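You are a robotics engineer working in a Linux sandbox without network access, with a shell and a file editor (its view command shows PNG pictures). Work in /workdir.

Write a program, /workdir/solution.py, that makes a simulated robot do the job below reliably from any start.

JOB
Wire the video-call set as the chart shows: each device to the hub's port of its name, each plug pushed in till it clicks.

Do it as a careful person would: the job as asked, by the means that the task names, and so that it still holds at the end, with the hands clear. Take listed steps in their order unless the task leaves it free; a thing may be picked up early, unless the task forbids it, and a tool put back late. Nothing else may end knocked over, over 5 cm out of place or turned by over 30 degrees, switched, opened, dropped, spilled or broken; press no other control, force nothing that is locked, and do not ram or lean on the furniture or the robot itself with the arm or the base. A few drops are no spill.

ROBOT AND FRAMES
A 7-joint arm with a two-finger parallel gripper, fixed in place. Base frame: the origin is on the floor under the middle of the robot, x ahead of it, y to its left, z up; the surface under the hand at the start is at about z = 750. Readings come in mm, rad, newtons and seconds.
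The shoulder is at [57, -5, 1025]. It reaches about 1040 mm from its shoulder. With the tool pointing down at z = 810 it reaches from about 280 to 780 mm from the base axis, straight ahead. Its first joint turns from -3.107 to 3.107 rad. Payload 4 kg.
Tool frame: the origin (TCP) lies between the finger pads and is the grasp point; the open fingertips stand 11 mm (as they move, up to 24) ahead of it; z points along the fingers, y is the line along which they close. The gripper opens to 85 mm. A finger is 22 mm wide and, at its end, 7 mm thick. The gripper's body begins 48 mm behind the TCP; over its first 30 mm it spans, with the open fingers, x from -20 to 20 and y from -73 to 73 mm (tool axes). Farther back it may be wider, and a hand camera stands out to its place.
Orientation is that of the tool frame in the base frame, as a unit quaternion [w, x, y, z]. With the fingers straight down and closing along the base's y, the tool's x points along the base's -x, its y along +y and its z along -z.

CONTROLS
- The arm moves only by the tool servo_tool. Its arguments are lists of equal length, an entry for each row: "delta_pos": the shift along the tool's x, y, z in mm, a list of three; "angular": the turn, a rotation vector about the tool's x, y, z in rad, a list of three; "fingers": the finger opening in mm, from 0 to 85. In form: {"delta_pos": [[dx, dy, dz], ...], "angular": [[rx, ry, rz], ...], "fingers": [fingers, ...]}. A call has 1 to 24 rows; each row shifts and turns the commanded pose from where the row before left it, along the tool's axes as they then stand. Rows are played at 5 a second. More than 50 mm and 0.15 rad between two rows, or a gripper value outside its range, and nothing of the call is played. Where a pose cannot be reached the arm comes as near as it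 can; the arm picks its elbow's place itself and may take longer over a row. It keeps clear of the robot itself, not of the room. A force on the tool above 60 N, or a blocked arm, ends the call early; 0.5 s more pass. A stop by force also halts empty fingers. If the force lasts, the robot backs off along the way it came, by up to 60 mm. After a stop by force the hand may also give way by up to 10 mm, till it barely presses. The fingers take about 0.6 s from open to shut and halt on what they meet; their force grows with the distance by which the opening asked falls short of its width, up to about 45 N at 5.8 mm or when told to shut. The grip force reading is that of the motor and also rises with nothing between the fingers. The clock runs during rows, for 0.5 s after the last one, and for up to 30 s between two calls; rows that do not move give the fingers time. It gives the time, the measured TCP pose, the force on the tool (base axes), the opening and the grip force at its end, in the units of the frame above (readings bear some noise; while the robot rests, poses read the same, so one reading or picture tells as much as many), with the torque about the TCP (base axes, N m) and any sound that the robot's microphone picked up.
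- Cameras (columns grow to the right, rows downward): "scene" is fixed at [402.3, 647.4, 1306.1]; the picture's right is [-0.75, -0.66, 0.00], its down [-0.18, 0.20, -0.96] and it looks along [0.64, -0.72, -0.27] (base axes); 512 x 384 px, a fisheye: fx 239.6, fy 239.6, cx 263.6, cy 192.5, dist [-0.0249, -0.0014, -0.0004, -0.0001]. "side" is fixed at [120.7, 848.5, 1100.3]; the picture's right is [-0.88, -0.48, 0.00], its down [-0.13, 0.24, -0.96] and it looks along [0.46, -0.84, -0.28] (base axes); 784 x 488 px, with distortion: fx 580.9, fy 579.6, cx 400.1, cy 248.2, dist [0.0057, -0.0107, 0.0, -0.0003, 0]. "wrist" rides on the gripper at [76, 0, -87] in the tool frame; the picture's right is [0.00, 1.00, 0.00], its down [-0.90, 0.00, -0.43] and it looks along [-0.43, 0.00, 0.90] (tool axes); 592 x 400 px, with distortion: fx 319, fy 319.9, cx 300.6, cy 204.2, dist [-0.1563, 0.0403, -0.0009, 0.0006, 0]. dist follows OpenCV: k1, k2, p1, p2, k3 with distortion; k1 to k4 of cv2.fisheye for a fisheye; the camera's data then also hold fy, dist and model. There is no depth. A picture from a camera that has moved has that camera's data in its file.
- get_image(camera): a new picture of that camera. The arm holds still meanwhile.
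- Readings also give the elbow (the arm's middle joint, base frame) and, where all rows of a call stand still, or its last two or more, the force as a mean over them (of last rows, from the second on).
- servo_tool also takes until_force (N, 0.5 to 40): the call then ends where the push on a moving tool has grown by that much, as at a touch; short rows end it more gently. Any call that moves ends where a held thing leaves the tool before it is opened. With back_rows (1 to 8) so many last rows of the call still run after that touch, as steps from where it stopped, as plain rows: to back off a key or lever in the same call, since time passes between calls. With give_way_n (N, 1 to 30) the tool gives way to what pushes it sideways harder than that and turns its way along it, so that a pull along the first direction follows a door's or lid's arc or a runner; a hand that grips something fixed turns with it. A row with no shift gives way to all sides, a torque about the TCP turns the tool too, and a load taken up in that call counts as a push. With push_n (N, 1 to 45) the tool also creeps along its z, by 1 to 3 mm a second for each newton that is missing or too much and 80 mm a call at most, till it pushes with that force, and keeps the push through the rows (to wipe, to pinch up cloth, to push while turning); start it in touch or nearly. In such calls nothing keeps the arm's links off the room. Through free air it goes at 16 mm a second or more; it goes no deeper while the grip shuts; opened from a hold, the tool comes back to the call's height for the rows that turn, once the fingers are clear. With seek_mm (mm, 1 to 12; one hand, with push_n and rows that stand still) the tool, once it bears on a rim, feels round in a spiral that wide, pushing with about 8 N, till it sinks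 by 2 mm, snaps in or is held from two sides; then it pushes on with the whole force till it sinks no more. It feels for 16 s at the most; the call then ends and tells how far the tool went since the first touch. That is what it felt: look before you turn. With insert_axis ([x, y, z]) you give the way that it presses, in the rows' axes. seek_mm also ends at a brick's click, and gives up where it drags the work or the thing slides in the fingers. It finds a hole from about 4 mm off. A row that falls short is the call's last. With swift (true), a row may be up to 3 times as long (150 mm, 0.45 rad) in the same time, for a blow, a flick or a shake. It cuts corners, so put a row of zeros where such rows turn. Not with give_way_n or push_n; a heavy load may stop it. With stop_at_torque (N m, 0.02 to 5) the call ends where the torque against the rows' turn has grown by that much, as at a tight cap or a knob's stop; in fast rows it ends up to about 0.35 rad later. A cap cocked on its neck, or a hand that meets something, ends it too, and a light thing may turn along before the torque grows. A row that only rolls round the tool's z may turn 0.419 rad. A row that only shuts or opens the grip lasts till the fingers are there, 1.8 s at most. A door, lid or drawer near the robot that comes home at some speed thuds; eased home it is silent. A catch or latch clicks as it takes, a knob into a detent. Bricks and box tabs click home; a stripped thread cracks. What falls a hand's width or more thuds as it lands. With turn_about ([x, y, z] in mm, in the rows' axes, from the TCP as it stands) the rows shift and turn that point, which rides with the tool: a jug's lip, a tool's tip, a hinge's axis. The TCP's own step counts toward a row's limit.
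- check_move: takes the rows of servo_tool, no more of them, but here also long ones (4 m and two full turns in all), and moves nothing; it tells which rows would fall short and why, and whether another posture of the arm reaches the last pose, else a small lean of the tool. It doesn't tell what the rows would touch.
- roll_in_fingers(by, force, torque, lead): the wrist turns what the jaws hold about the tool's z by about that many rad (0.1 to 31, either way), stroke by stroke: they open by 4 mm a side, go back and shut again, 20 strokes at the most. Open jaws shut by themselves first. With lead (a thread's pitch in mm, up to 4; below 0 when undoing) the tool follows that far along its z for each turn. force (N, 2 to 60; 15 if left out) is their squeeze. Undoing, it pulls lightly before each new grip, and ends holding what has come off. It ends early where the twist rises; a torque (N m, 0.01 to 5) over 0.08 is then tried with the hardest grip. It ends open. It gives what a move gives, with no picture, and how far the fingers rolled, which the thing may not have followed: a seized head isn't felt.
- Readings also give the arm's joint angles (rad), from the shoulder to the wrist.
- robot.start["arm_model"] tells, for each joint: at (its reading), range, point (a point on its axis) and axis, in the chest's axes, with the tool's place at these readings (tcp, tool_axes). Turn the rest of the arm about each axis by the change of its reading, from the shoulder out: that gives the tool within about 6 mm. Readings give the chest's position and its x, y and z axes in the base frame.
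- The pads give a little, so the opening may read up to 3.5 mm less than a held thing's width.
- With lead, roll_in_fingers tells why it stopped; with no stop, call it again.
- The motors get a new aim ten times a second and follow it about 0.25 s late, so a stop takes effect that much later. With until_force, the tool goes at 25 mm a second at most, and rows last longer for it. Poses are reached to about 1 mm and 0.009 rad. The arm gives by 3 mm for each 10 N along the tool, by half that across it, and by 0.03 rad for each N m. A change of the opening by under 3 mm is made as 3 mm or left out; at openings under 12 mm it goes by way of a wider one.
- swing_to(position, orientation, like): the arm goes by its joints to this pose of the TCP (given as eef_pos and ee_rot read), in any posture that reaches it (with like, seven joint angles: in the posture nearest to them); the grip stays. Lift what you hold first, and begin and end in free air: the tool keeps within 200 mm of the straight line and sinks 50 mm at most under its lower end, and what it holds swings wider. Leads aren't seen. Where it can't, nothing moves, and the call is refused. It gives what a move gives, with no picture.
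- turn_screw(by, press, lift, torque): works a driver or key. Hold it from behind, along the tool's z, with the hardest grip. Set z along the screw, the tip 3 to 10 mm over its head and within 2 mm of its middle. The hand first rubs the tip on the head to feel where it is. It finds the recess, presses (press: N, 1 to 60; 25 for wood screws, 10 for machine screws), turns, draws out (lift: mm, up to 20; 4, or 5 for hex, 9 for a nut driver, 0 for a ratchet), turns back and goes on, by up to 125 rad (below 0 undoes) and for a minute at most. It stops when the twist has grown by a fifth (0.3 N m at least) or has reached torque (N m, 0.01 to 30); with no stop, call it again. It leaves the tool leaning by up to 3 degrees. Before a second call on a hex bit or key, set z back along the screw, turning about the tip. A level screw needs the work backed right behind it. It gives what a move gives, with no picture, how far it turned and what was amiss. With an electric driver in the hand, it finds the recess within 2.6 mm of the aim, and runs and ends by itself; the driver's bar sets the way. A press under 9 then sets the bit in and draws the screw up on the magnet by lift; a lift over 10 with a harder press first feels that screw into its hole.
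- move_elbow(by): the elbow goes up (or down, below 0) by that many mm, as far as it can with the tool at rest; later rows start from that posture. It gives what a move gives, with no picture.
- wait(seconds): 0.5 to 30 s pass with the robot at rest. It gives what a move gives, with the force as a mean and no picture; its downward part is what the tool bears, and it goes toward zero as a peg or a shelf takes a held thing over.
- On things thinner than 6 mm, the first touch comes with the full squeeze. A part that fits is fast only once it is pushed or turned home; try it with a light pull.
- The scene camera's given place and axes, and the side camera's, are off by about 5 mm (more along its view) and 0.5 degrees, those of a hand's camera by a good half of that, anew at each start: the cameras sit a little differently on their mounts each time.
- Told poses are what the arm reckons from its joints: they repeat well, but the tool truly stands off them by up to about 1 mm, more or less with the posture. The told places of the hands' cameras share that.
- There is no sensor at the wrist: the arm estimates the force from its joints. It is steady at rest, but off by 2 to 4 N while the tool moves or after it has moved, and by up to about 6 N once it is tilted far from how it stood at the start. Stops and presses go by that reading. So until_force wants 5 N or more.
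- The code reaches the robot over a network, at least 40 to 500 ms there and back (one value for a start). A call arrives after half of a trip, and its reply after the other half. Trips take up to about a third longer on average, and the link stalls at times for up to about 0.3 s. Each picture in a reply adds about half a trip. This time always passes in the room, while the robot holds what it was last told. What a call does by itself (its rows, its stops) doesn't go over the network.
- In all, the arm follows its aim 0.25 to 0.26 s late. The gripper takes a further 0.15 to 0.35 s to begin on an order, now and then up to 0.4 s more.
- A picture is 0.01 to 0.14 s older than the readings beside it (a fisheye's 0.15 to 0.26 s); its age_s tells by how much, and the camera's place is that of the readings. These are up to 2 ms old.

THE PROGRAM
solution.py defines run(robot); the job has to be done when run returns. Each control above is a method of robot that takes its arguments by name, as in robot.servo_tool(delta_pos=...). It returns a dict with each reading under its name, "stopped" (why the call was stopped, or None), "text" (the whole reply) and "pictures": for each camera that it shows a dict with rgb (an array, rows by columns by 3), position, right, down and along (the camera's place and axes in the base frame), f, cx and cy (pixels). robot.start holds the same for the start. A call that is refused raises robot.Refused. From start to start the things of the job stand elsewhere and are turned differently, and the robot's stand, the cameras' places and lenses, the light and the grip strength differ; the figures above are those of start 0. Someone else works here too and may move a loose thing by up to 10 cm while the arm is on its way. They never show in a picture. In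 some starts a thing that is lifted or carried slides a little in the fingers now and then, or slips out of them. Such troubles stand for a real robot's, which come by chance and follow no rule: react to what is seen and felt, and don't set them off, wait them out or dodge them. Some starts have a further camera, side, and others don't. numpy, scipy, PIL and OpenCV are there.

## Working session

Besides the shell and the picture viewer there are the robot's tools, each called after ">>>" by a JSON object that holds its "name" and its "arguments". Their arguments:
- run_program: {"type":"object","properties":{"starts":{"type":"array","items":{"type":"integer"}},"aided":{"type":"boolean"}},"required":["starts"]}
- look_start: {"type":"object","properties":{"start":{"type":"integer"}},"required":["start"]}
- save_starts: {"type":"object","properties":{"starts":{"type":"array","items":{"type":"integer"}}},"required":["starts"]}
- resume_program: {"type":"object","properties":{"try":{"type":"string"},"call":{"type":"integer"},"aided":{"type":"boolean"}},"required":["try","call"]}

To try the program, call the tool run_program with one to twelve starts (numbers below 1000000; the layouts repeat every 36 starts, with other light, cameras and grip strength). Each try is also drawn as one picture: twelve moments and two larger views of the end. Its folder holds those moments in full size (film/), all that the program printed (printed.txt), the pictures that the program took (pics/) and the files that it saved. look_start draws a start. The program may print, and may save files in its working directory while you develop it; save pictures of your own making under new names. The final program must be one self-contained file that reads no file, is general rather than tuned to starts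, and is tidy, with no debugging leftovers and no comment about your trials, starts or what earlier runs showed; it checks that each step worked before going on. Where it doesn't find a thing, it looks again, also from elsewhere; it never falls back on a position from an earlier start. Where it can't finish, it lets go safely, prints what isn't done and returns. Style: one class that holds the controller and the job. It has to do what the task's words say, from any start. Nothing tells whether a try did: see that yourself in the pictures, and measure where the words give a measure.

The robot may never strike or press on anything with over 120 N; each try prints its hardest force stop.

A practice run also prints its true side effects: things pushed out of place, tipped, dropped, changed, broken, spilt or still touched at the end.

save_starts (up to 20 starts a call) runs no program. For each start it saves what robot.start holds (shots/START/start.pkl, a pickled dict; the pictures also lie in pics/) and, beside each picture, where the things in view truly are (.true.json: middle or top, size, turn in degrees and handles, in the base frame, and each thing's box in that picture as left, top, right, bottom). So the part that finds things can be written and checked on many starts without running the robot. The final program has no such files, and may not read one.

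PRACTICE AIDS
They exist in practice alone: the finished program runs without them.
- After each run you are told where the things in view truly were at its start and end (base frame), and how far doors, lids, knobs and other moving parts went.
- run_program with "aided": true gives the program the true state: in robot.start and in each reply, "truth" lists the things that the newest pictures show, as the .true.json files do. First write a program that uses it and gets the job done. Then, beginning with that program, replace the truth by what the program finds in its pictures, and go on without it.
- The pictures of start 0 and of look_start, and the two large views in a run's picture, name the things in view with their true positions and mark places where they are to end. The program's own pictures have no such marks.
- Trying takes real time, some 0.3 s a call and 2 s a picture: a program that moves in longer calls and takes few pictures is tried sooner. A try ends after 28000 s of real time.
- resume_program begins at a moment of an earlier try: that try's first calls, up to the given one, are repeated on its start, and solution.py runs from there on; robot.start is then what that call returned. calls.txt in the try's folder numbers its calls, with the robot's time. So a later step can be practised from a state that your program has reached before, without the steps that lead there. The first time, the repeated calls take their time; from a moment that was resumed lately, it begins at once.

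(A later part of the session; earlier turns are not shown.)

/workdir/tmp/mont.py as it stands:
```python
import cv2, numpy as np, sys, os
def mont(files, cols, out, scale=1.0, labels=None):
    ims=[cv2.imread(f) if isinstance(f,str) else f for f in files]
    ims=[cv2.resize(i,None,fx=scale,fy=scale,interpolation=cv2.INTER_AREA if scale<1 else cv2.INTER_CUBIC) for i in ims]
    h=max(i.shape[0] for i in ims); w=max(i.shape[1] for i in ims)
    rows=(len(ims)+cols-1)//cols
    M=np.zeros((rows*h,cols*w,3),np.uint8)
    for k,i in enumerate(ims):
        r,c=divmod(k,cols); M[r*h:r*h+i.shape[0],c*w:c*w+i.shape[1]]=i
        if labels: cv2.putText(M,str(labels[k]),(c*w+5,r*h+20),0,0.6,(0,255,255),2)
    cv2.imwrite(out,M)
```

>>> {"name": "run_program", "arguments": {"starts": [25,24,4]}}

```text
start 25: the program ran to its end; ended at 752 s after 404 calls; force stops 0; side effects: none; picture: runs/016_start25/film.png
truly, at the start (base frame, mm): red lead middle [521.0, -78.0, 753.0]; red plug middle [623.0, -56.0, 756.0], turned -93.0 degrees; red plug middle [620.0, -112.0, 756.0], turned -93.0 degrees; blue lead middle [558.0, 62.0, 753.0]; blue plug middle [661.0, 56.0, 756.0], turned -109.0 degrees; blue plug middle [642.0, 3.0, 756.0], turned -109.0 degrees; yellow lead middle [549.0, 329.0, 752.0]; yellow plug middle [624.0, 397.0, 755.0], turned -64.0 degrees; yellow plug middle [648.0, 347.0, 755.0], turned -64.0 degrees; green lead middle [545.0, -307.0, 752.0]; green plug middle [646.0, -298.0, 755.0], turned -101.0 degrees; green plug middle [635.0, -353.0, 755.0], turned -101.0 degrees; blue lead middle [508.0, -254.0, 754.0]; blue plug middle [597.0, -203.0, 756.0], turned -78.0 degrees; blue plug middle [611.0, -258.0, 757.0], turned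 -76.0 degrees; white lead middle [465.0, 201.0, 752.0]
truly, at the end (base frame, mm): red lead middle [614.0, 228.0, 771.0]; red plug middle [698.0, 345.0, 786.0], turned -90.0 degrees; red plug middle [698.0, 110.0, 786.0], turned -91.0 degrees; blue lead middle [608.0, 165.0, 769.0]; blue plug middle [698.0, 264.0, 786.0], turned -89.0 degrees; blue plug middle [698.0, 66.0, 786.0], turned -91.0 degrees; yellow lead middle [604.0, 104.0, 767.0]; yellow plug middle [696.0, 184.0, 786.0], turned -89.0 degrees; yellow plug middle [696.0, 22.0, 786.0], turned -91.0 degrees; green lead middle [604.0, -103.0, 770.0]; green plug middle [696.0, -23.0, 786.0], turned -89.0 degrees; green plug middle [696.0, -185.0, 787.0], turned -91.0 degrees; blue lead middle [608.0, -166.0, 766.0]; blue plug middle [698.0, -67.0, 786.0], turned -88.0 degrees; blue plug middle [698.0, -264.0, 786.0], turned -92.0 degrees; white lead middle [614.0, -229.0, 772.0]
home 12 setbacks 0

start 24: the program ran to its end; ended at 1175 s after 682 calls; force stops 0; side effects: none; picture: runs/016_start24/film.png
truly, at the start (base frame, mm): red lead middle [524.0, -18.0, 754.0]; red plug middle [586.0, 69.0, 756.0], turned -51.0 degrees; red plug middle [617.0, 21.0, 756.0], turned -51.0 degrees; blue lead middle [559.0, 177.0, 754.0]; blue plug middle [662.0, 181.0, 756.0], turned -103.0 degrees; blue plug middle [649.0, 127.0, 756.0], turned -103.0 degrees; yellow lead middle [540.0, 518.0, 752.0]; yellow plug middle [636.0, 485.0, 755.0], turned -125.0 degrees; yellow plug middle [605.0, 439.0, 755.0], turned -125.0 degrees; green lead middle [437.0, -216.0, 748.0]; green plug middle [538.0, -213.0, 755.0], turned -104.0 degrees; green plug middle [525.0, -267.0, 755.0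], turned -104.0 degrees; blue lead middle [542.0, -78.0, 754.0]; blue plug middle [645.0, -95.0, 756.0], turned -114.0 degrees; blue plug middle [620.0, -146.0, 756.0], turned -116.0 degrees; white lead middle [526.0, 239.0, 753.0]
truly, at the end (base frame, mm): red lead middle [614.0, 328.0, 773.0]; red plug middle [699.0, 445.0, 786.0], turned -89.0 degrees; red plug middle [699.0, 211.0, 786.0], turned -91.0 degrees; blue lead middle [608.0, 268.0, 768.0]; blue plug middle [698.0, 364.0, 786.0], turned -88.0 degrees; blue plug middle [698.0, 166.0, 786.0], turned -90.0 degrees; yellow lead middle [604.0, 202.0, 768.0]; yellow plug middle [696.0, 284.0, 786.0], turned -88.0 degrees; yellow plug middle [696.0, 122.0, 787.0], turned -91.0 degrees; green lead middle [603.0, 0.0, 769.0]; green plug middle [696.0, 78.0, 786.0], turned -90.0 degrees; green plug middle [696.0, -84.0, 786.0], turned -94.0 degrees; blue lead middle [609.0, -66.0, 766.0]; blue plug middle [698.0, 34.0, 786.0], turned -90.0 degrees; blue plug middle [698.0, -165.0, 786.0], turned -91.0 degrees; white lead middle [615.0, -129.0, 771.0]
home 12 setbacks 15

start 4: the program ran to its end; ended at 103 s after 64 calls; force stops 0; side effects: none; picture: runs/016_start4/film.png
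truly, at the start (base frame, mm): red lead middle [374.0, 141.0, 753.0]; red plug middle [478.0, 138.0, 756.0], turned -107.0 degrees; red plug middle [461.0, 85.0, 756.0], turned -107.0 degrees; blue lead middle [394.0, 251.0, 753.0]; blue plug middle [496.0, 241.0, 756.0], turned -112.0 degrees; blue plug middle [476.0, 188.0, 756.0], turned -112.0 degrees; yellow lead middle [396.0, 396.0, 754.0]; yellow plug middle [454.0, 479.0, 755.0], turned -53.0 degrees; yellow plug middle [490.0, 435.0, 755.0], turned -51.0 degrees; green lead middle [367.0, -237.0, 752.0]; green plug middle [442.0, -169.0, 755.0], turned -64.0 degrees; green plug middle [467.0, -220.0, 755.0], turned -64.0 degrees; blue lead middle [413.0, -27.0, 753.0]; blue plug middle [500.0, 28.0, 756.0], turned -74.0 degrees; blue plug middle [516.0, -26.0, 756.0], turned -74.0 degrees; white lead middle [394.0, 378.0, 753.0]
truly, at the end (base frame, mm): red lead middle [374.0, 141.0, 753.0]; red plug middle [478.0, 138.0, 756.0], turned -107.0 degrees; red plug middle [461.0, 85.0, 756.0], turned -107.0 degrees; blue lead middle [394.0, 251.0, 753.0]; blue plug middle [496.0, 241.0, 756.0], turned -112.0 degrees; blue plug middle [476.0, 188.0, 756.0], turned -112.0 degrees; yellow lead middle [396.0, 396.0, 754.0]; yellow plug middle [454.0, 479.0, 755.0], turned -53.0 degrees; yellow plug middle [490.0, 435.0, 755.0], turned -51.0 degrees; green lead middle [367.0, -237.0, 752.0]; green plug middle [442.0, -169.0, 755.0], turned -64.0 degrees; green plug middle [467.0, -220.0, 755.0], turned -64.0 degrees; blue lead middle [458.0, -15.0, 767.0]; blue plug middle [547.0, 84.0, 786.0], turned -90.0 degrees; blue plug middle [548.0, -115.0, 786.0], turned -91.0 degrees; white lead middle [394.0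, 378.0, 753.0]
^^^^^^^^^^^^^^^^^^^^^^^^^^^^^^^^^^^^^^^^^^^^^^^^^^^^^^^^^^^^^^^^^^^^
  File "solution.py", line 605, in command
    self.reading = getattr(self.robot, control)(**arguments)
                   ~~~~~~~~~~~~~~~~~~~~~~~~~~~~^^^^^^^^^^^^^
  File "solution.py", line 1226, in call
    return getattr(self.inner, name)(**kw)
           ~~~~~~~~~~~~~~~~~~~~~~~~~^^^^^^
           ~~~~~~~~~~~~^^
Refused: it found no way there; nothing moved

home 2 setbacks 0
```

```bash
cd /workdir; wc -l solution.py main.py; cat > tmp/brief.sh <<'E'
#!/bin/bash
# brief.sh run [from] [to]
grep -E "steps|SETBACK|joints|pinched|Error|Refused" /workdir/runs/$1/log.txt | sed -E "s/array//g; s/\), \(/ | /g; s/'//g" | cut -c1-${2:-170}
E
chmod +x tmp/brief.sh; tmp/brief.sh 016_start24 | grep -v joints; grep joints runs/016_start4/log.txt; grep joints runs/016_start25/log.txt | cut -c1-80 | awk 'NR%3==0'
```

```text
  1276 solution.py
  1216 main.py
  2492 total
[41 #25] steps [(4.0, plug, blue, MIC 2 | 4.5, plug, blue, MIC 2 | 6.1, carry, blue, MIC 2 | 6.4, plug, blue, MIC 1 | 7.0, carry, white, POWER | 7.4, carry, red, SPEAKER 
[81 #44] steps [(0.0, plug, blue, MIC 2 | 1.3, tug, blue, MIC 2)] None
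[114 #66] steps [(4.3, carry, green, PANEL | 6.3, plug, blue, MIC 1 | 6.5, carry, white, POWER | 7.6, carry, yellow, CAMERA | 7.9, carry, blue, MIC 1 | 10.1, tug, yellow,
[125 #71] pinched 0.0 27.9 [-1.08  0.33  0.97]
[125 #71] SETBACK the green cable isnt between the fingers, or not alone
[137 #79] steps [(4.3, carry, green, PANEL | 6.2, carry, white, POWER | 6.6, plug, blue, MIC 1 | 7.6, carry, yellow, CAMERA | 8.2, carry, blue, MIC 1 | 10.1, tug, yellow,
[148 #84] pinched 0.0 27.7 [-2.04  0.41  2.14]
[148 #84] SETBACK the green cable isnt between the fingers, or not alone
[161 #92] steps [(6.4, plug, blue, MIC 1 | 6.4, carry, white, POWER | 4.3, carry, green, PANEL | 7.6, carry, yellow, CAMERA | 8.0, carry, blue, MIC 1 | 10.1, tug, yellow,
[191 #112] steps [(0.0, plug, blue, MIC 1 | 1.5, tug, blue, MIC 1)] None
[224 #134] steps [(4.2, carry, yellow, CAMERA | 4.3, carry, green, PANEL | 4.9, carry, white, POWER | 10.1, tug, yellow, None | 10.1, tug, green, None | 10.1, tug, white,
[236 #139] pinched 3.1 37.9 [-1.47  0.55  2.51]
[255 #146] steps [(2.2, plug, yellow, CAMERA | 2.7, plug, yellow, CAMERA | 4.7, carry, yellow, CAMERA)] None
[282 #164] steps [(0.0, plug, yellow, CAMERA | 1.6, tug, yellow, CAMERA)] None
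[316 #187] steps [(4.3, carry, green, PANEL | 4.7, carry, white, POWER | 10.1, tug, green, None | 10.1, tug, white, None | 12.1, tug, red, None)] (-0.0, ([ -70. , -157.5]
[326 #192] pinched 0.0 27.2 [-2.39  0.42  2.26]
[326 #192] SETBACK the green cable isnt between the fingers, or not alone
[338 #200] steps [(4.9, carry, white, POWER | 4.3, carry, green, PANEL | 10.1, tug, green, None | 10.1, tug, white, None | 12.1, tug, red, None)] (2.5, ([ -70. , -172.5])
[347 #205] pinched 3.1 37.6 [-2.77 -0.56  1.03]
[368 #212] steps [(3.1, plug, white, POWER | 4.5, plug, white, POWER | 6.9, carry, white, POWER)] None
[396 #231] steps [(0.0, plug, white, POWER | 1.3, tug, white, POWER)] None
[426 #252] steps [(7.7, carry, green, PANEL | 10.1, tug, green, None | 12.1, tug, red, None)] (-0.0, ([ -70., -195.]), -0.3, True)
[438 #257] pinched 0.0 30.2 [-3.31  0.53  0.97]
[438 #257] SETBACK the green cable isnt between the fingers, or not alone
[450 #265] steps [(7.7, carry, green, PANEL | 10.1, tug, green, None | 12.1, tug, red, None)] (-0.0, ([ -70., -195.]), -0.3, True)
[460 #270] pinched 0.0 27.4 [-0.95  0.79 -0.42]
[460 #270] SETBACK the green cable isnt between the fingers, or not alone
[472 #278] steps [(10.1, tug, green, None | 7.7, carry, green, PANEL | 12.1, tug, red, None)] (3, ([-170., -340.]), 0.0)
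[483 #283] pinched 2.7 38.2 [-1.83  2.13  1.36]
[498 #293] steps [(7.8, carry, green, PANEL | 10.1, tug, green, None | 12.1, tug, red, None)] (2.5, ([ -70., -195.]), -0.3, True)
[509 #298] pinched 0.0 30.5 [-2.12 -0.12  0.85]
[509 #298] SETBACK the green cable isnt between the fingers, or not alone
[521 #306] steps [(10.1, tug, green, None | 12.1, tug, red, None | 7.8, carry, green, PANEL)] (3, ([-160., -360.]), 0.0)
[534 #312] pinched 2.7 37.7 [-1.35  0.84  1.58]
[552 #325] steps [(12.1, tug, red, None | 12.1, tug, green, None | 12.1, tug, green, None)] (3, ([-140.,  -10.]), 0.0)
[562 #330] pinched 3.1 37.1 [-0.79 -0.06  0.72]
[578 #340] steps [(4.6, carry, red, SPEAKER | 10.1, tug, red, None | 12.1, tug, green, None | 12.1, tug, green, None)] (2.5, ([-130.,  315.]), 0.0, True)
[588 #345] pinched 3.1 38.2 [-3.57  1.58  2.39]
[608 #352] steps [(2.8, plug, red, SPEAKER | 4.7, carry, red, SPEAKER)] None
[635 #371] steps [(1.5, tug, red, SPEAKER)] (3, ([-150.,  280.]), 0.0)
[643 #376] pinched 3.1 37.8 [-2.37  0.68  1.43]
[653 #382] steps [(1.4, tug, red, SPEAKER)] (3, ([-170.,  260.]), 0.0)
[662 #387] pinched 2.7 37.4 [-2.07  0.9   0.99]
[672 #393] steps [(1.5, tug, red, SPEAKER)] (3, ([-170.,  260.]), 0.0)
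[681 #398] pinched 3.1 38.0 [-1.73  0.37  0.79]
[691 #404] steps [(0.0, plug, red, SPEAKER | 1.5, tug, red, SPEAKER)] None
[728 #429] steps [(12.1, tug, green, None | 12.1, tug, green, None)] (4, ([-170., -330.]), 0.0)
[736 #434] pinched 3.1 37.7 [-1.88  1.18  1.78]
[752 #444] steps [(12.1, tug, green, None | 12.4, tug, green, None)] (3, ([-160., -400.]), 0.0)
[763 #449] pinched 2.7 38.1 [-4.64  1.41  4.51]
[778 #459] steps [(4.2, carry, green, PANEL | 10.1, tug, green, None)] (-0.0, ([-175. ,  -52.5]), 0.0, True)
[789 #464] pinched 0.0 30.4 [-1.55  1.35  1.13]
[789 #464] SETBACK the green cable isnt between the fingers, or not alone
[802 #472] steps [(4.2, carry, green, PANEL | 10.1, tug, green, None)] (-0.0, ([-175. ,  -52.5]), 0.0, True)
[812 #477] pinched 0.0 27.2 [-2.74  0.57  1.54]
[812 #477] SETBACK the green cable isnt between the fingers, or not alone
[825 #485] steps [(4.2, carry, green, PANEL | 10.1, tug, green, None)] (-0.0, ([-175. ,  -52.5]), 0.0, True)
[836 #490] pinched 0.0 28.9 [-3.07  1.27  1.25]
[836 #490] SETBACK the green cable isnt between the fingers, or not alone
[848 #498] steps [(4.2, carry, green, PANEL | 10.1, tug, green, None)] (-0.0, ([-175. ,  -52.5]), 0.0, True)
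[859 #503] pinched 0.0 29.1 [-1.39  0.35  1.6 ]
[859 #503] SETBACK the green cable isnt between the fingers, or not alone
[872 #511] steps [(4.2, carry, green, PANEL | 10.1, tug, green, None)] (-0.0, ([-175. ,  -52.5]), 0.0, True)
[882 #516] pinched 0.0 30.9 [-1.46  1.39  0.98]
[882 #516] SETBACK the green cable isnt between the fingers, or not alone
[894 #524] steps [(4.2, carry, green, PANEL | 10.1, tug, green, None)] (-0.0, ([-175. ,  -52.5]), 0.0, True)
[905 #529] pinched 0.0 27.2 [-2.69  0.18  2.52]
[905 #529] SETBACK the green cable isnt between the fingers, or not alone
[918 #537] steps [(10.1, tug, green, None | 4.2, carry, green, PANEL)] (3, ([-170., -350.]), 0.0)
[928 #542] pinched 3.1 37.9 [-1.77  1.36  0.61]
[943 #552] steps [(12.1, tug, green, None | 12.2, tug, green, None)] (3, ([-170., -320.]), 0.0)
[954 #557] pinched 3.1 37.3 [-2.57  0.52  1.53]
[969 #567] steps [(4.3, carry, green, PANEL | 10.1, tug, green, None)] (-0.0, ([-175. ,  -52.5]), 0.0, True)
[980 #572] pinched 0.0 29.0 [-3.96  0.46  1.94]
[980 #572] SETBACK the green cable isnt between the fingers, or not alone
[993 #580] steps [(4.5, carry, green, PANEL | 10.1, tug, green, None)] (2.5, ([-175. ,  -52.5]), 0.0, True)
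[1004 #585] pinched 0.0 29.4 [-1.19  0.34  0.98]
[1004 #585] SETBACK the green cable isnt between the fingers, or not alone
[1017 #593] steps [(10.1, tug, green, None | 4.2, carry, green, PANEL)] (3, ([-160., -340.]), 0.0)
[1028 #598] pinched 2.7 37.7 [-2.47  1.32  4.06]
[1043 #608] steps [(4.2, carry, green, PANEL | 10.1, tug, green, None)] (-0.0, ([-175. ,  -52.5]), 0.0, True)
[1054 #613] pinched 0.0 30.0 [-2.13 -0.74  0.76]
[1054 #613] SETBACK the green cable isnt between the fingers, or not alone
[1066 #621] steps [(10.1, tug, green, None | 4.2, carry, green, PANEL)] (3, ([-150., -360.]), 0.0)
[1077 #626] pinched 3.1 37.6 [-1.85  0.33  1.36]
[1092 #636] steps [(4.2, carry, green, PANEL | 10.1, tug, green, None)] (-0.0, ([-175. ,  -52.5]), 0.0, True)
[1103 #641] pinched 1.7 37.2 [-0.85  0.54  2.3 ]
[1122 #648] steps [(2.7, plug, green, PANEL | 3.3, plug, green, PANEL | 5.3, carry, green, PANEL)] None
[1152 #667] steps [(0.0, plug, green, PANEL | 1.2, tug, green, PANEL)] None
[41 #25] joints [1.302, 0.368, 0.014, 1.618, 0.492, 1.08, -1.508]
[70 #42] joints [0.164, -0.436, 0.171, 2.386, 0.094, 0.73, -0.042]
[103 #63] joints [-1.597, -0.394, -2.707, 1.609, 0.297, 1.005, -1.29]
[135 #79] joints [0.257, 0.321, -0.681, 1.768, 0.693, 0.934, -1.257]
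[251 #143] joints [0.117, 0.438, 1.272, 1.826, 2.213, -1.131, -1.66]
[358 #191] joints [0.096, 0.12, -0.494, 1.965, 0.454, 0.73, -0.866]
[467 #250] joints [-0.328, 0.178, 0.443, 1.894, -0.534, 0.817, 1.068]
[566 #303] joints [0.072, 0.264, -0.773, 1.855, 0.675, 0.874, -1.183]
[642 #346] joints [-1.14, 0.278, -0.445, 1.784, -0.25, 0.778, 0.88]
[724 #388] joints [-0.414, 0.042, -0.052, 2.035, -0.243, 0.66, 0.517]
```

View /workdir/runs/016_start25/film.png

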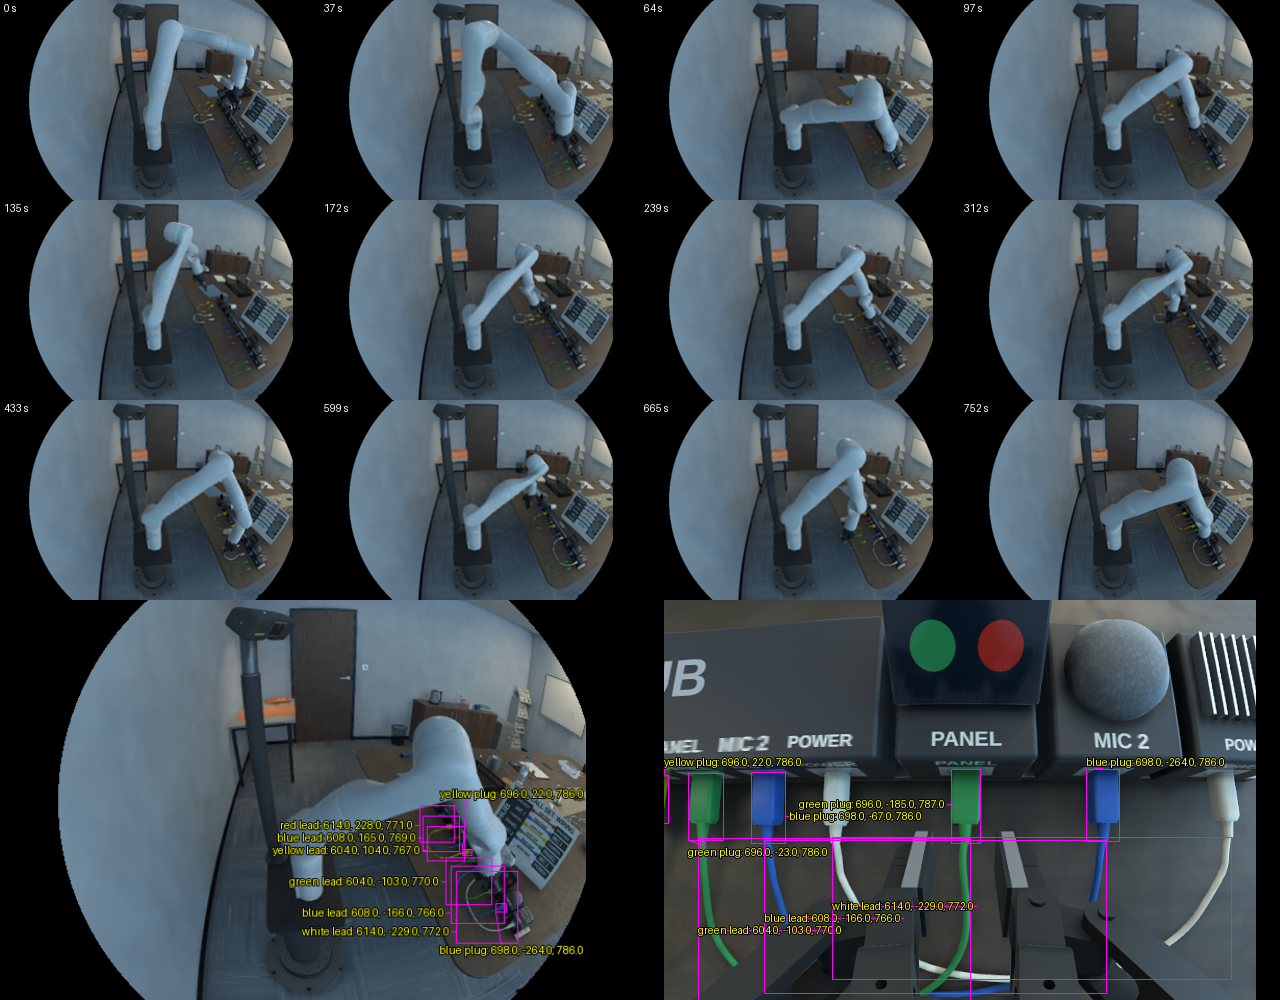

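```bash
cd /workdir && wc -l src/*; grep -hE "^\s*def " main.py | sort | uniq -d; ls runs/016_start24 | grep plan | tr '\n' ' '; cd tmp; python3 - <<'E'
from mont import mont
n=[66,134,146,187,212,252,325,340,371,382,393,444]
mont([f'/workdir/runs/016_start24/plan_{k:04d}.png' for k in n],3,'a.png',0.62,n)
E
```

```text
   92 src/a_head.py
  112 src/b_geom.py
   58 src/c_rail.py
  246 src/d_leads.py
   50 src/e_plug.py
  219 src/f_arm.py
  164 src/g_plugging.py
   65 src/h_cable.py
  210 src/i_plan.py
 1216 total
plan_0025.png plan_0044.png plan_0066.png plan_0079.png plan_0092.png plan_0112.png plan_0134.png plan_0146.png plan_0164.png plan_0187.png plan_0200.png plan_0212.png plan_0231.png plan_0252.png plan_0265.png plan_0278.png plan_0293.png plan_0306.png plan_0325.png plan_0340.png plan_0352.png plan_0371.png plan_0382.png plan_0393.png plan_0404.png plan_0429.png plan_0444.png plan_0459.png plan_0472.png plan_0485.png plan_0498.png plan_0511.png plan_0524.png plan_0537.png plan_0552.png plan_0567.png plan_0580.png plan_0593.png plan_0608.png plan_0621.png plan_0636.png plan_0648.png plan_0667.png 
```

View /workdir/tmp/a.png

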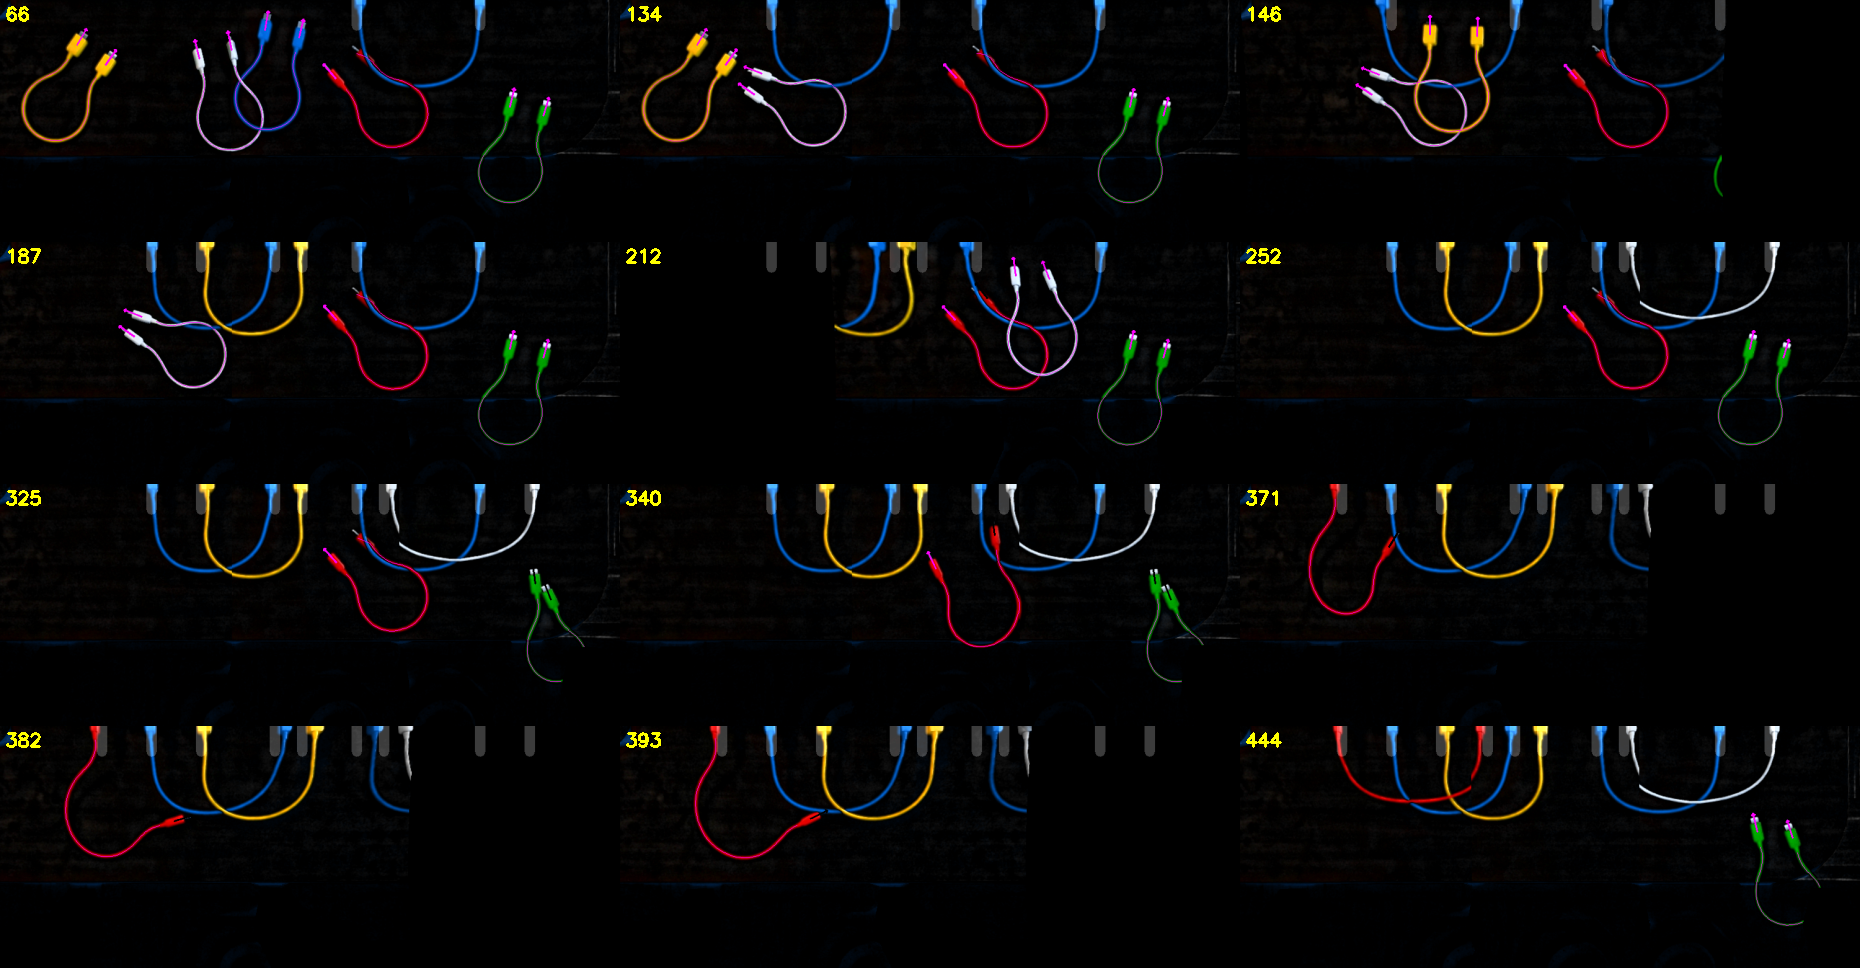

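```bash
cd /workdir && ls && ls src tmp | head -100 && cat mk.sh && cat src/a_head.py src/b_geom.py
```

```text
__pycache__
main.py
mk.sh
pics
runs
shots
solution.py
src
start0
tmp
src:
a_head.py
b_geom.py
c_rail.py
d_leads.py
e_plug.py
f_arm.py
g_plugging.py
h_cable.py
i_plan.py

tmp:
a.png
b.png
base.py
brief.sh
dev.py
full.py
m1.py
m2.py
mont.py
off.py
t1.py
t2.py
t3.py
x.py
#!/bin/bash
# usage: mk.sh tail.py ...
cd /workdir; cat src/[a-z]_*.py > main.py; cat main.py "$@" > solution.py; python3 -m py_compile solution.py
"""Wires the video-call set: six leads, each from a device to the hub's port of the same name.

Lengths are in mm, angles in rad, forces in N. Poses are 4 x 4 matrices in the robot's base frame.
The rail's frame lies in the middle of the hub's face, at the height of the ports, with x into the
ports and y to the left. A plug's frame lies in the middle of its body, with x towards its tip.
"""
from collections import Counter, namedtuple
from types import SimpleNamespace as Record

import cv2
import numpy as np
from scipy import ndimage
from scipy.spatial.transform import Rotation

# The wiring chart: name, colour of the lead, and the y of the device's and the hub's port.
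CHART = (
    ("SPEAKER", "red", 345.0, 110.0),
    ("MIC 1", "blue", 265.0, 66.0),
    ("CAMERA", "yellow", 185.0, 22.0),
    ("PANEL", "green", -185.0, -22.0),
    ("MIC 2", "blue", -265.0, -66.0),
    ("POWER", "white", -345.0, -110.0),
)
PORTS = np.array(sorted(y for row in CHART for y in row[2:]))
PLATE = (15.1, 10.1)  # half width and half height of the light plate round a port
PORT_HEIGHT = 35.5  # above the table
TABLE = 750.0
EDGE = -250.0  # the x of the table's front edge

# The plugs: the body's length, width, height and corner radius, the tip's length, and how strongly
# the colour stands out from the table's.
KINDS = {
    "red": Record(length=30.0, width=12.0, height=12.0, corner=4.0, tip=14.0, vivid=1.1),
    "blue": Record(length=30.0, width=15.0, height=13.0, corner=2.2, tip=13.0, vivid=1.1),
    "yellow": Record(length=30.0, width=20.0, height=11.0, corner=2.2, tip=9.0, vivid=1.3),
    "green": Record(length=30.0, width=16.0, height=10.0, corner=2.2, tip=9.0, vivid=0.57),
    "white": Record(length=30.0, width=13.0, height=13.0, corner=4.0, tip=9.0, vivid=1.55),
}
RELIEF = 10.0  # length of the sleeve between a plug's body and its cable
CABLE = 335.0
HANG = 192.0  # from the middle of a hanging lead down to its tips

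# The top view of the table (rail frame), at a millimetre a cell.
PLAN_X, PLAN_Y = np.arange(-420.0, 0.0), np.arange(-560.0, 640.0)

OPEN = 85.0
FINGERTIP = 24.0  # ahead of the TCP, with the fingers nearly shut

# How far a fit may shift and turn a pose from where it is expected.
LOOSE_RAIL = np.array([5, 5, 3, 0.005, 0.005, 0.02])
NEAR_RAIL = np.array([1.0, 1.5, 0.6, 0.002, 0.001, 0.003])
LYING = np.array([4, 4, 0.01, 1e-3, 1e-3, 0.15])
IN_HAND = np.array([4, 0.7, 0.01, 1e-3, 1e-3, 0.03])
SEATED = np.array([4, 0.5, 0.01, 1e-3, 1e-3, 0.02])

# Where the tip feels for a port, to the side of and above its place as seen.
PROBES = ((0.3, 1), (0.3, 3), (0.3, -1), (1.5, 1), (-1, 1), (0.3, 5), (0.3, -3))


def finger_blocks(gap):
    """The corners of blocks (tool frame) that enclose the fingers at this opening."""
    tip = FINGERTIP - 13 * (gap / OPEN) ** 2.5
    inner, blocks = gap / 2, []
    for side in (-1, 1):
        for depth, ys, zs in ((11, (inner, inner + 8), (tip - 38, tip)),
                              (14, (inner + 2, inner + 18), (tip - 60, tip - 26)),
                              (20, (inner + 6, max(inner + 32, 62)), (-75, tip - 42))):
            blocks.append(np.array([(x, side * y, z) for x in (-depth, depth) for y in ys for z in zs]))
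    return blocks



def hand_points(gap):
    """Points (tool frame) all over the fingers, the gripper's body and the camera."""
    bounds = [(block.min(0), block.max(0)) for block in finger_blocks(gap)]
    bounds += [((-45, -45, -200), (45, 45, -80)), ((50, -25, -120), (100, 25, -80))]
    return np.concatenate([np.stack(np.meshgrid(*np.linspace(low, high, 4).T), -1).reshape(-1, 3)
                           for low, high in bounds])


def plug_grasp(kind, tilt):
    """The tool's pose in a lying plug's frame: the fingers' lowest corner is just off the table."""
    tool = hand((0, 0, 0), tilt=tilt)
    corner = (5 - kind.length / 2, 0, 1.2 - kind.height / 2)
    return shifted(tool, corner - carry(tool, (-11, 0, FINGERTIP)))


def cable_grasp(yaw, tilt):
    """The tool's pose that pinches a cable which runs through the origin, on the table."""
    tool = hand((0, 0, 0), yaw, tilt)
    x, y, _ = carry(tool, (-8 * np.sign(tilt), 0, FINGERTIP))
    return shifted(tool, (-x, -y, FINGERTIP * np.cos(tilt) + 11 * abs(np.sin(tilt))))

# ------------------------------------------------------------------------------------ geometry
def frame(at=(0, 0, 0), yaw=0.0, pitch=0.0, roll=0.0):
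    """A pose from its place and angles; a positive pitch lowers its x axis."""
    pose = np.eye(4)
    pose[:3, :3] = Rotation.from_euler("ZYX", [yaw, pitch, roll]).as_matrix()
    pose[:3, 3] = at
    return pose


def nudge(step):
    """A pose from a shift and a rotation vector."""
    pose = np.eye(4)
    pose[:3, :3] = Rotation.from_rotvec(step[3:6]).as_matrix()
    pose[:3, 3] = step[:3]
    return pose


def between(start, end):
    """The shift and rotation vector that lead from one pose to another, in the first one's axes."""
    step = np.linalg.inv(start) @ end
    return np.r_[step[:3, 3], Rotation.from_matrix(step[:3, :3]).as_rotvec()]


def shifted(pose, by):
    """The pose, shifted along the base's axes."""
    return frame(by) @ pose


def carry(pose, points):
    """Points of the pose's frame in the frame that the pose is given in."""
    return np.asarray(points, float) @ pose[:3, :3].T + pose[:3, 3]


def route(start, poses, step):
    """Poses along straight lines through the given ones, at most a step apart."""
    path = []
    for pose in poses:
        move = between(start, pose)
        count = int(max(1, np.ceil(np.linalg.norm(move[:3]) / step),
                        np.ceil(np.linalg.norm(move[3:]) / min(0.14, step / 120))))
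        path += [start @ nudge(move * (k + 1) / count) for k in range(count)]
        start = pose
    return path


def heading(pose):
    return np.arctan2(pose[1, 0], pose[0, 0])


def wrapped(angle):
    return (angle + np.pi) % (2 * np.pi) - np.pi


def hand(at, yaw=0.0, tilt=0.0, roll=0.0):
    """A tool pose with the camera ahead and the fingers tilted forward from straight down."""
    return frame(at, yaw, 0.0, roll) @ frame(pitch=-tilt, roll=np.pi)


def camera_pose(picture):
    pose = np.eye(4)
    axes = np.array([picture["right"], picture["down"], picture["along"]]).T
    pose[:3, :3] = Rotation.from_matrix(axes).as_matrix()
    pose[:3, 3] = picture["position"]
    return pose


def project(view, points, pose=None):
    """Pixels of points in a view; what lies far outside the lens's field stays outside."""
    local = carry(np.linalg.inv(view.pose if pose is None else pose), points)
    flat = local[..., :2] / np.maximum(local[..., 2:], 1.0)
    x, y = np.moveaxis(np.clip(flat, -2.0, 2.0), -1, 0)
    k1, k2, p1, p2, k3 = view.dist
    r2 = x * x + y * y
    gain = 1 + r2 * (k1 + r2 * (k2 + r2 * k3))
    bent = np.stack([x * gain + 2 * p1 * x * y + p2 * (r2 + 2 * x * x),
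                     y * gain + p1 * (r2 + 2 * y * y) + 2 * p2 * x * y], -1)
    return bent * view.focal + view.centre


def sample(image, pixels, outside=np.nan):
    """A one-channel image's values at the pixels."""
    return ndimage.map_coordinates(image, [pixels[..., 1], pixels[..., 0]], order=1, cval=outside)


def find_edges(image, pixels, outward, reach):
    """Where the image falls off most steeply along each outward direction, and by how much."""
    steps = np.arange(-reach - 1.0, reach + 1.01, 0.25)
    profile = sample(image, pixels[:, None] + outward[:, None] * steps[:, None])
    slope = -ndimage.gaussian_filter1d(profile, 2.0, axis=1, order=1, mode="nearest") * 4
    slope = np.nan_to_num(slope, nan=-1.0)
    best = 4 + np.argmax((slope * (1 - 0.3 * (steps / reach) ** 2))[:, 4:-4], axis=1)
    rows = np.arange(len(pixels))
    before, peak, after = (slope[rows, best + k] for k in (-2, 0, 2))
    bend = before - 2 * peak + after
    fine = np.clip(0.5 * (before - after) / np.minimum(bend, -1e-9), -1, 1)
    good = (bend < 0) & (np.minimum(before, after) > 0)
    return steps[best] + 0.5 * fine, np.where(good, peak, 0.0)


def solve(misfit, start, spread, scale):
    """Robust least squares, with a prior of the given spread round zero."""
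    guess = np.array(start, float)
    for _ in range(3):
        error = misfit(guess)
        slopes = np.stack([(misfit(guess + 1e-3 * step) - error) / 1e-3
                           for step in np.diag(spread)], 1)
        weight = 1 / (1 + (error / scale) ** 2) / scale ** 2
        normal = slopes.T @ (weight[:, None] * slopes) + np.eye(len(guess))
        guess -= spread * np.linalg.solve(normal, slopes.T @ (weight * error) + guess / spread)
    return guess
```

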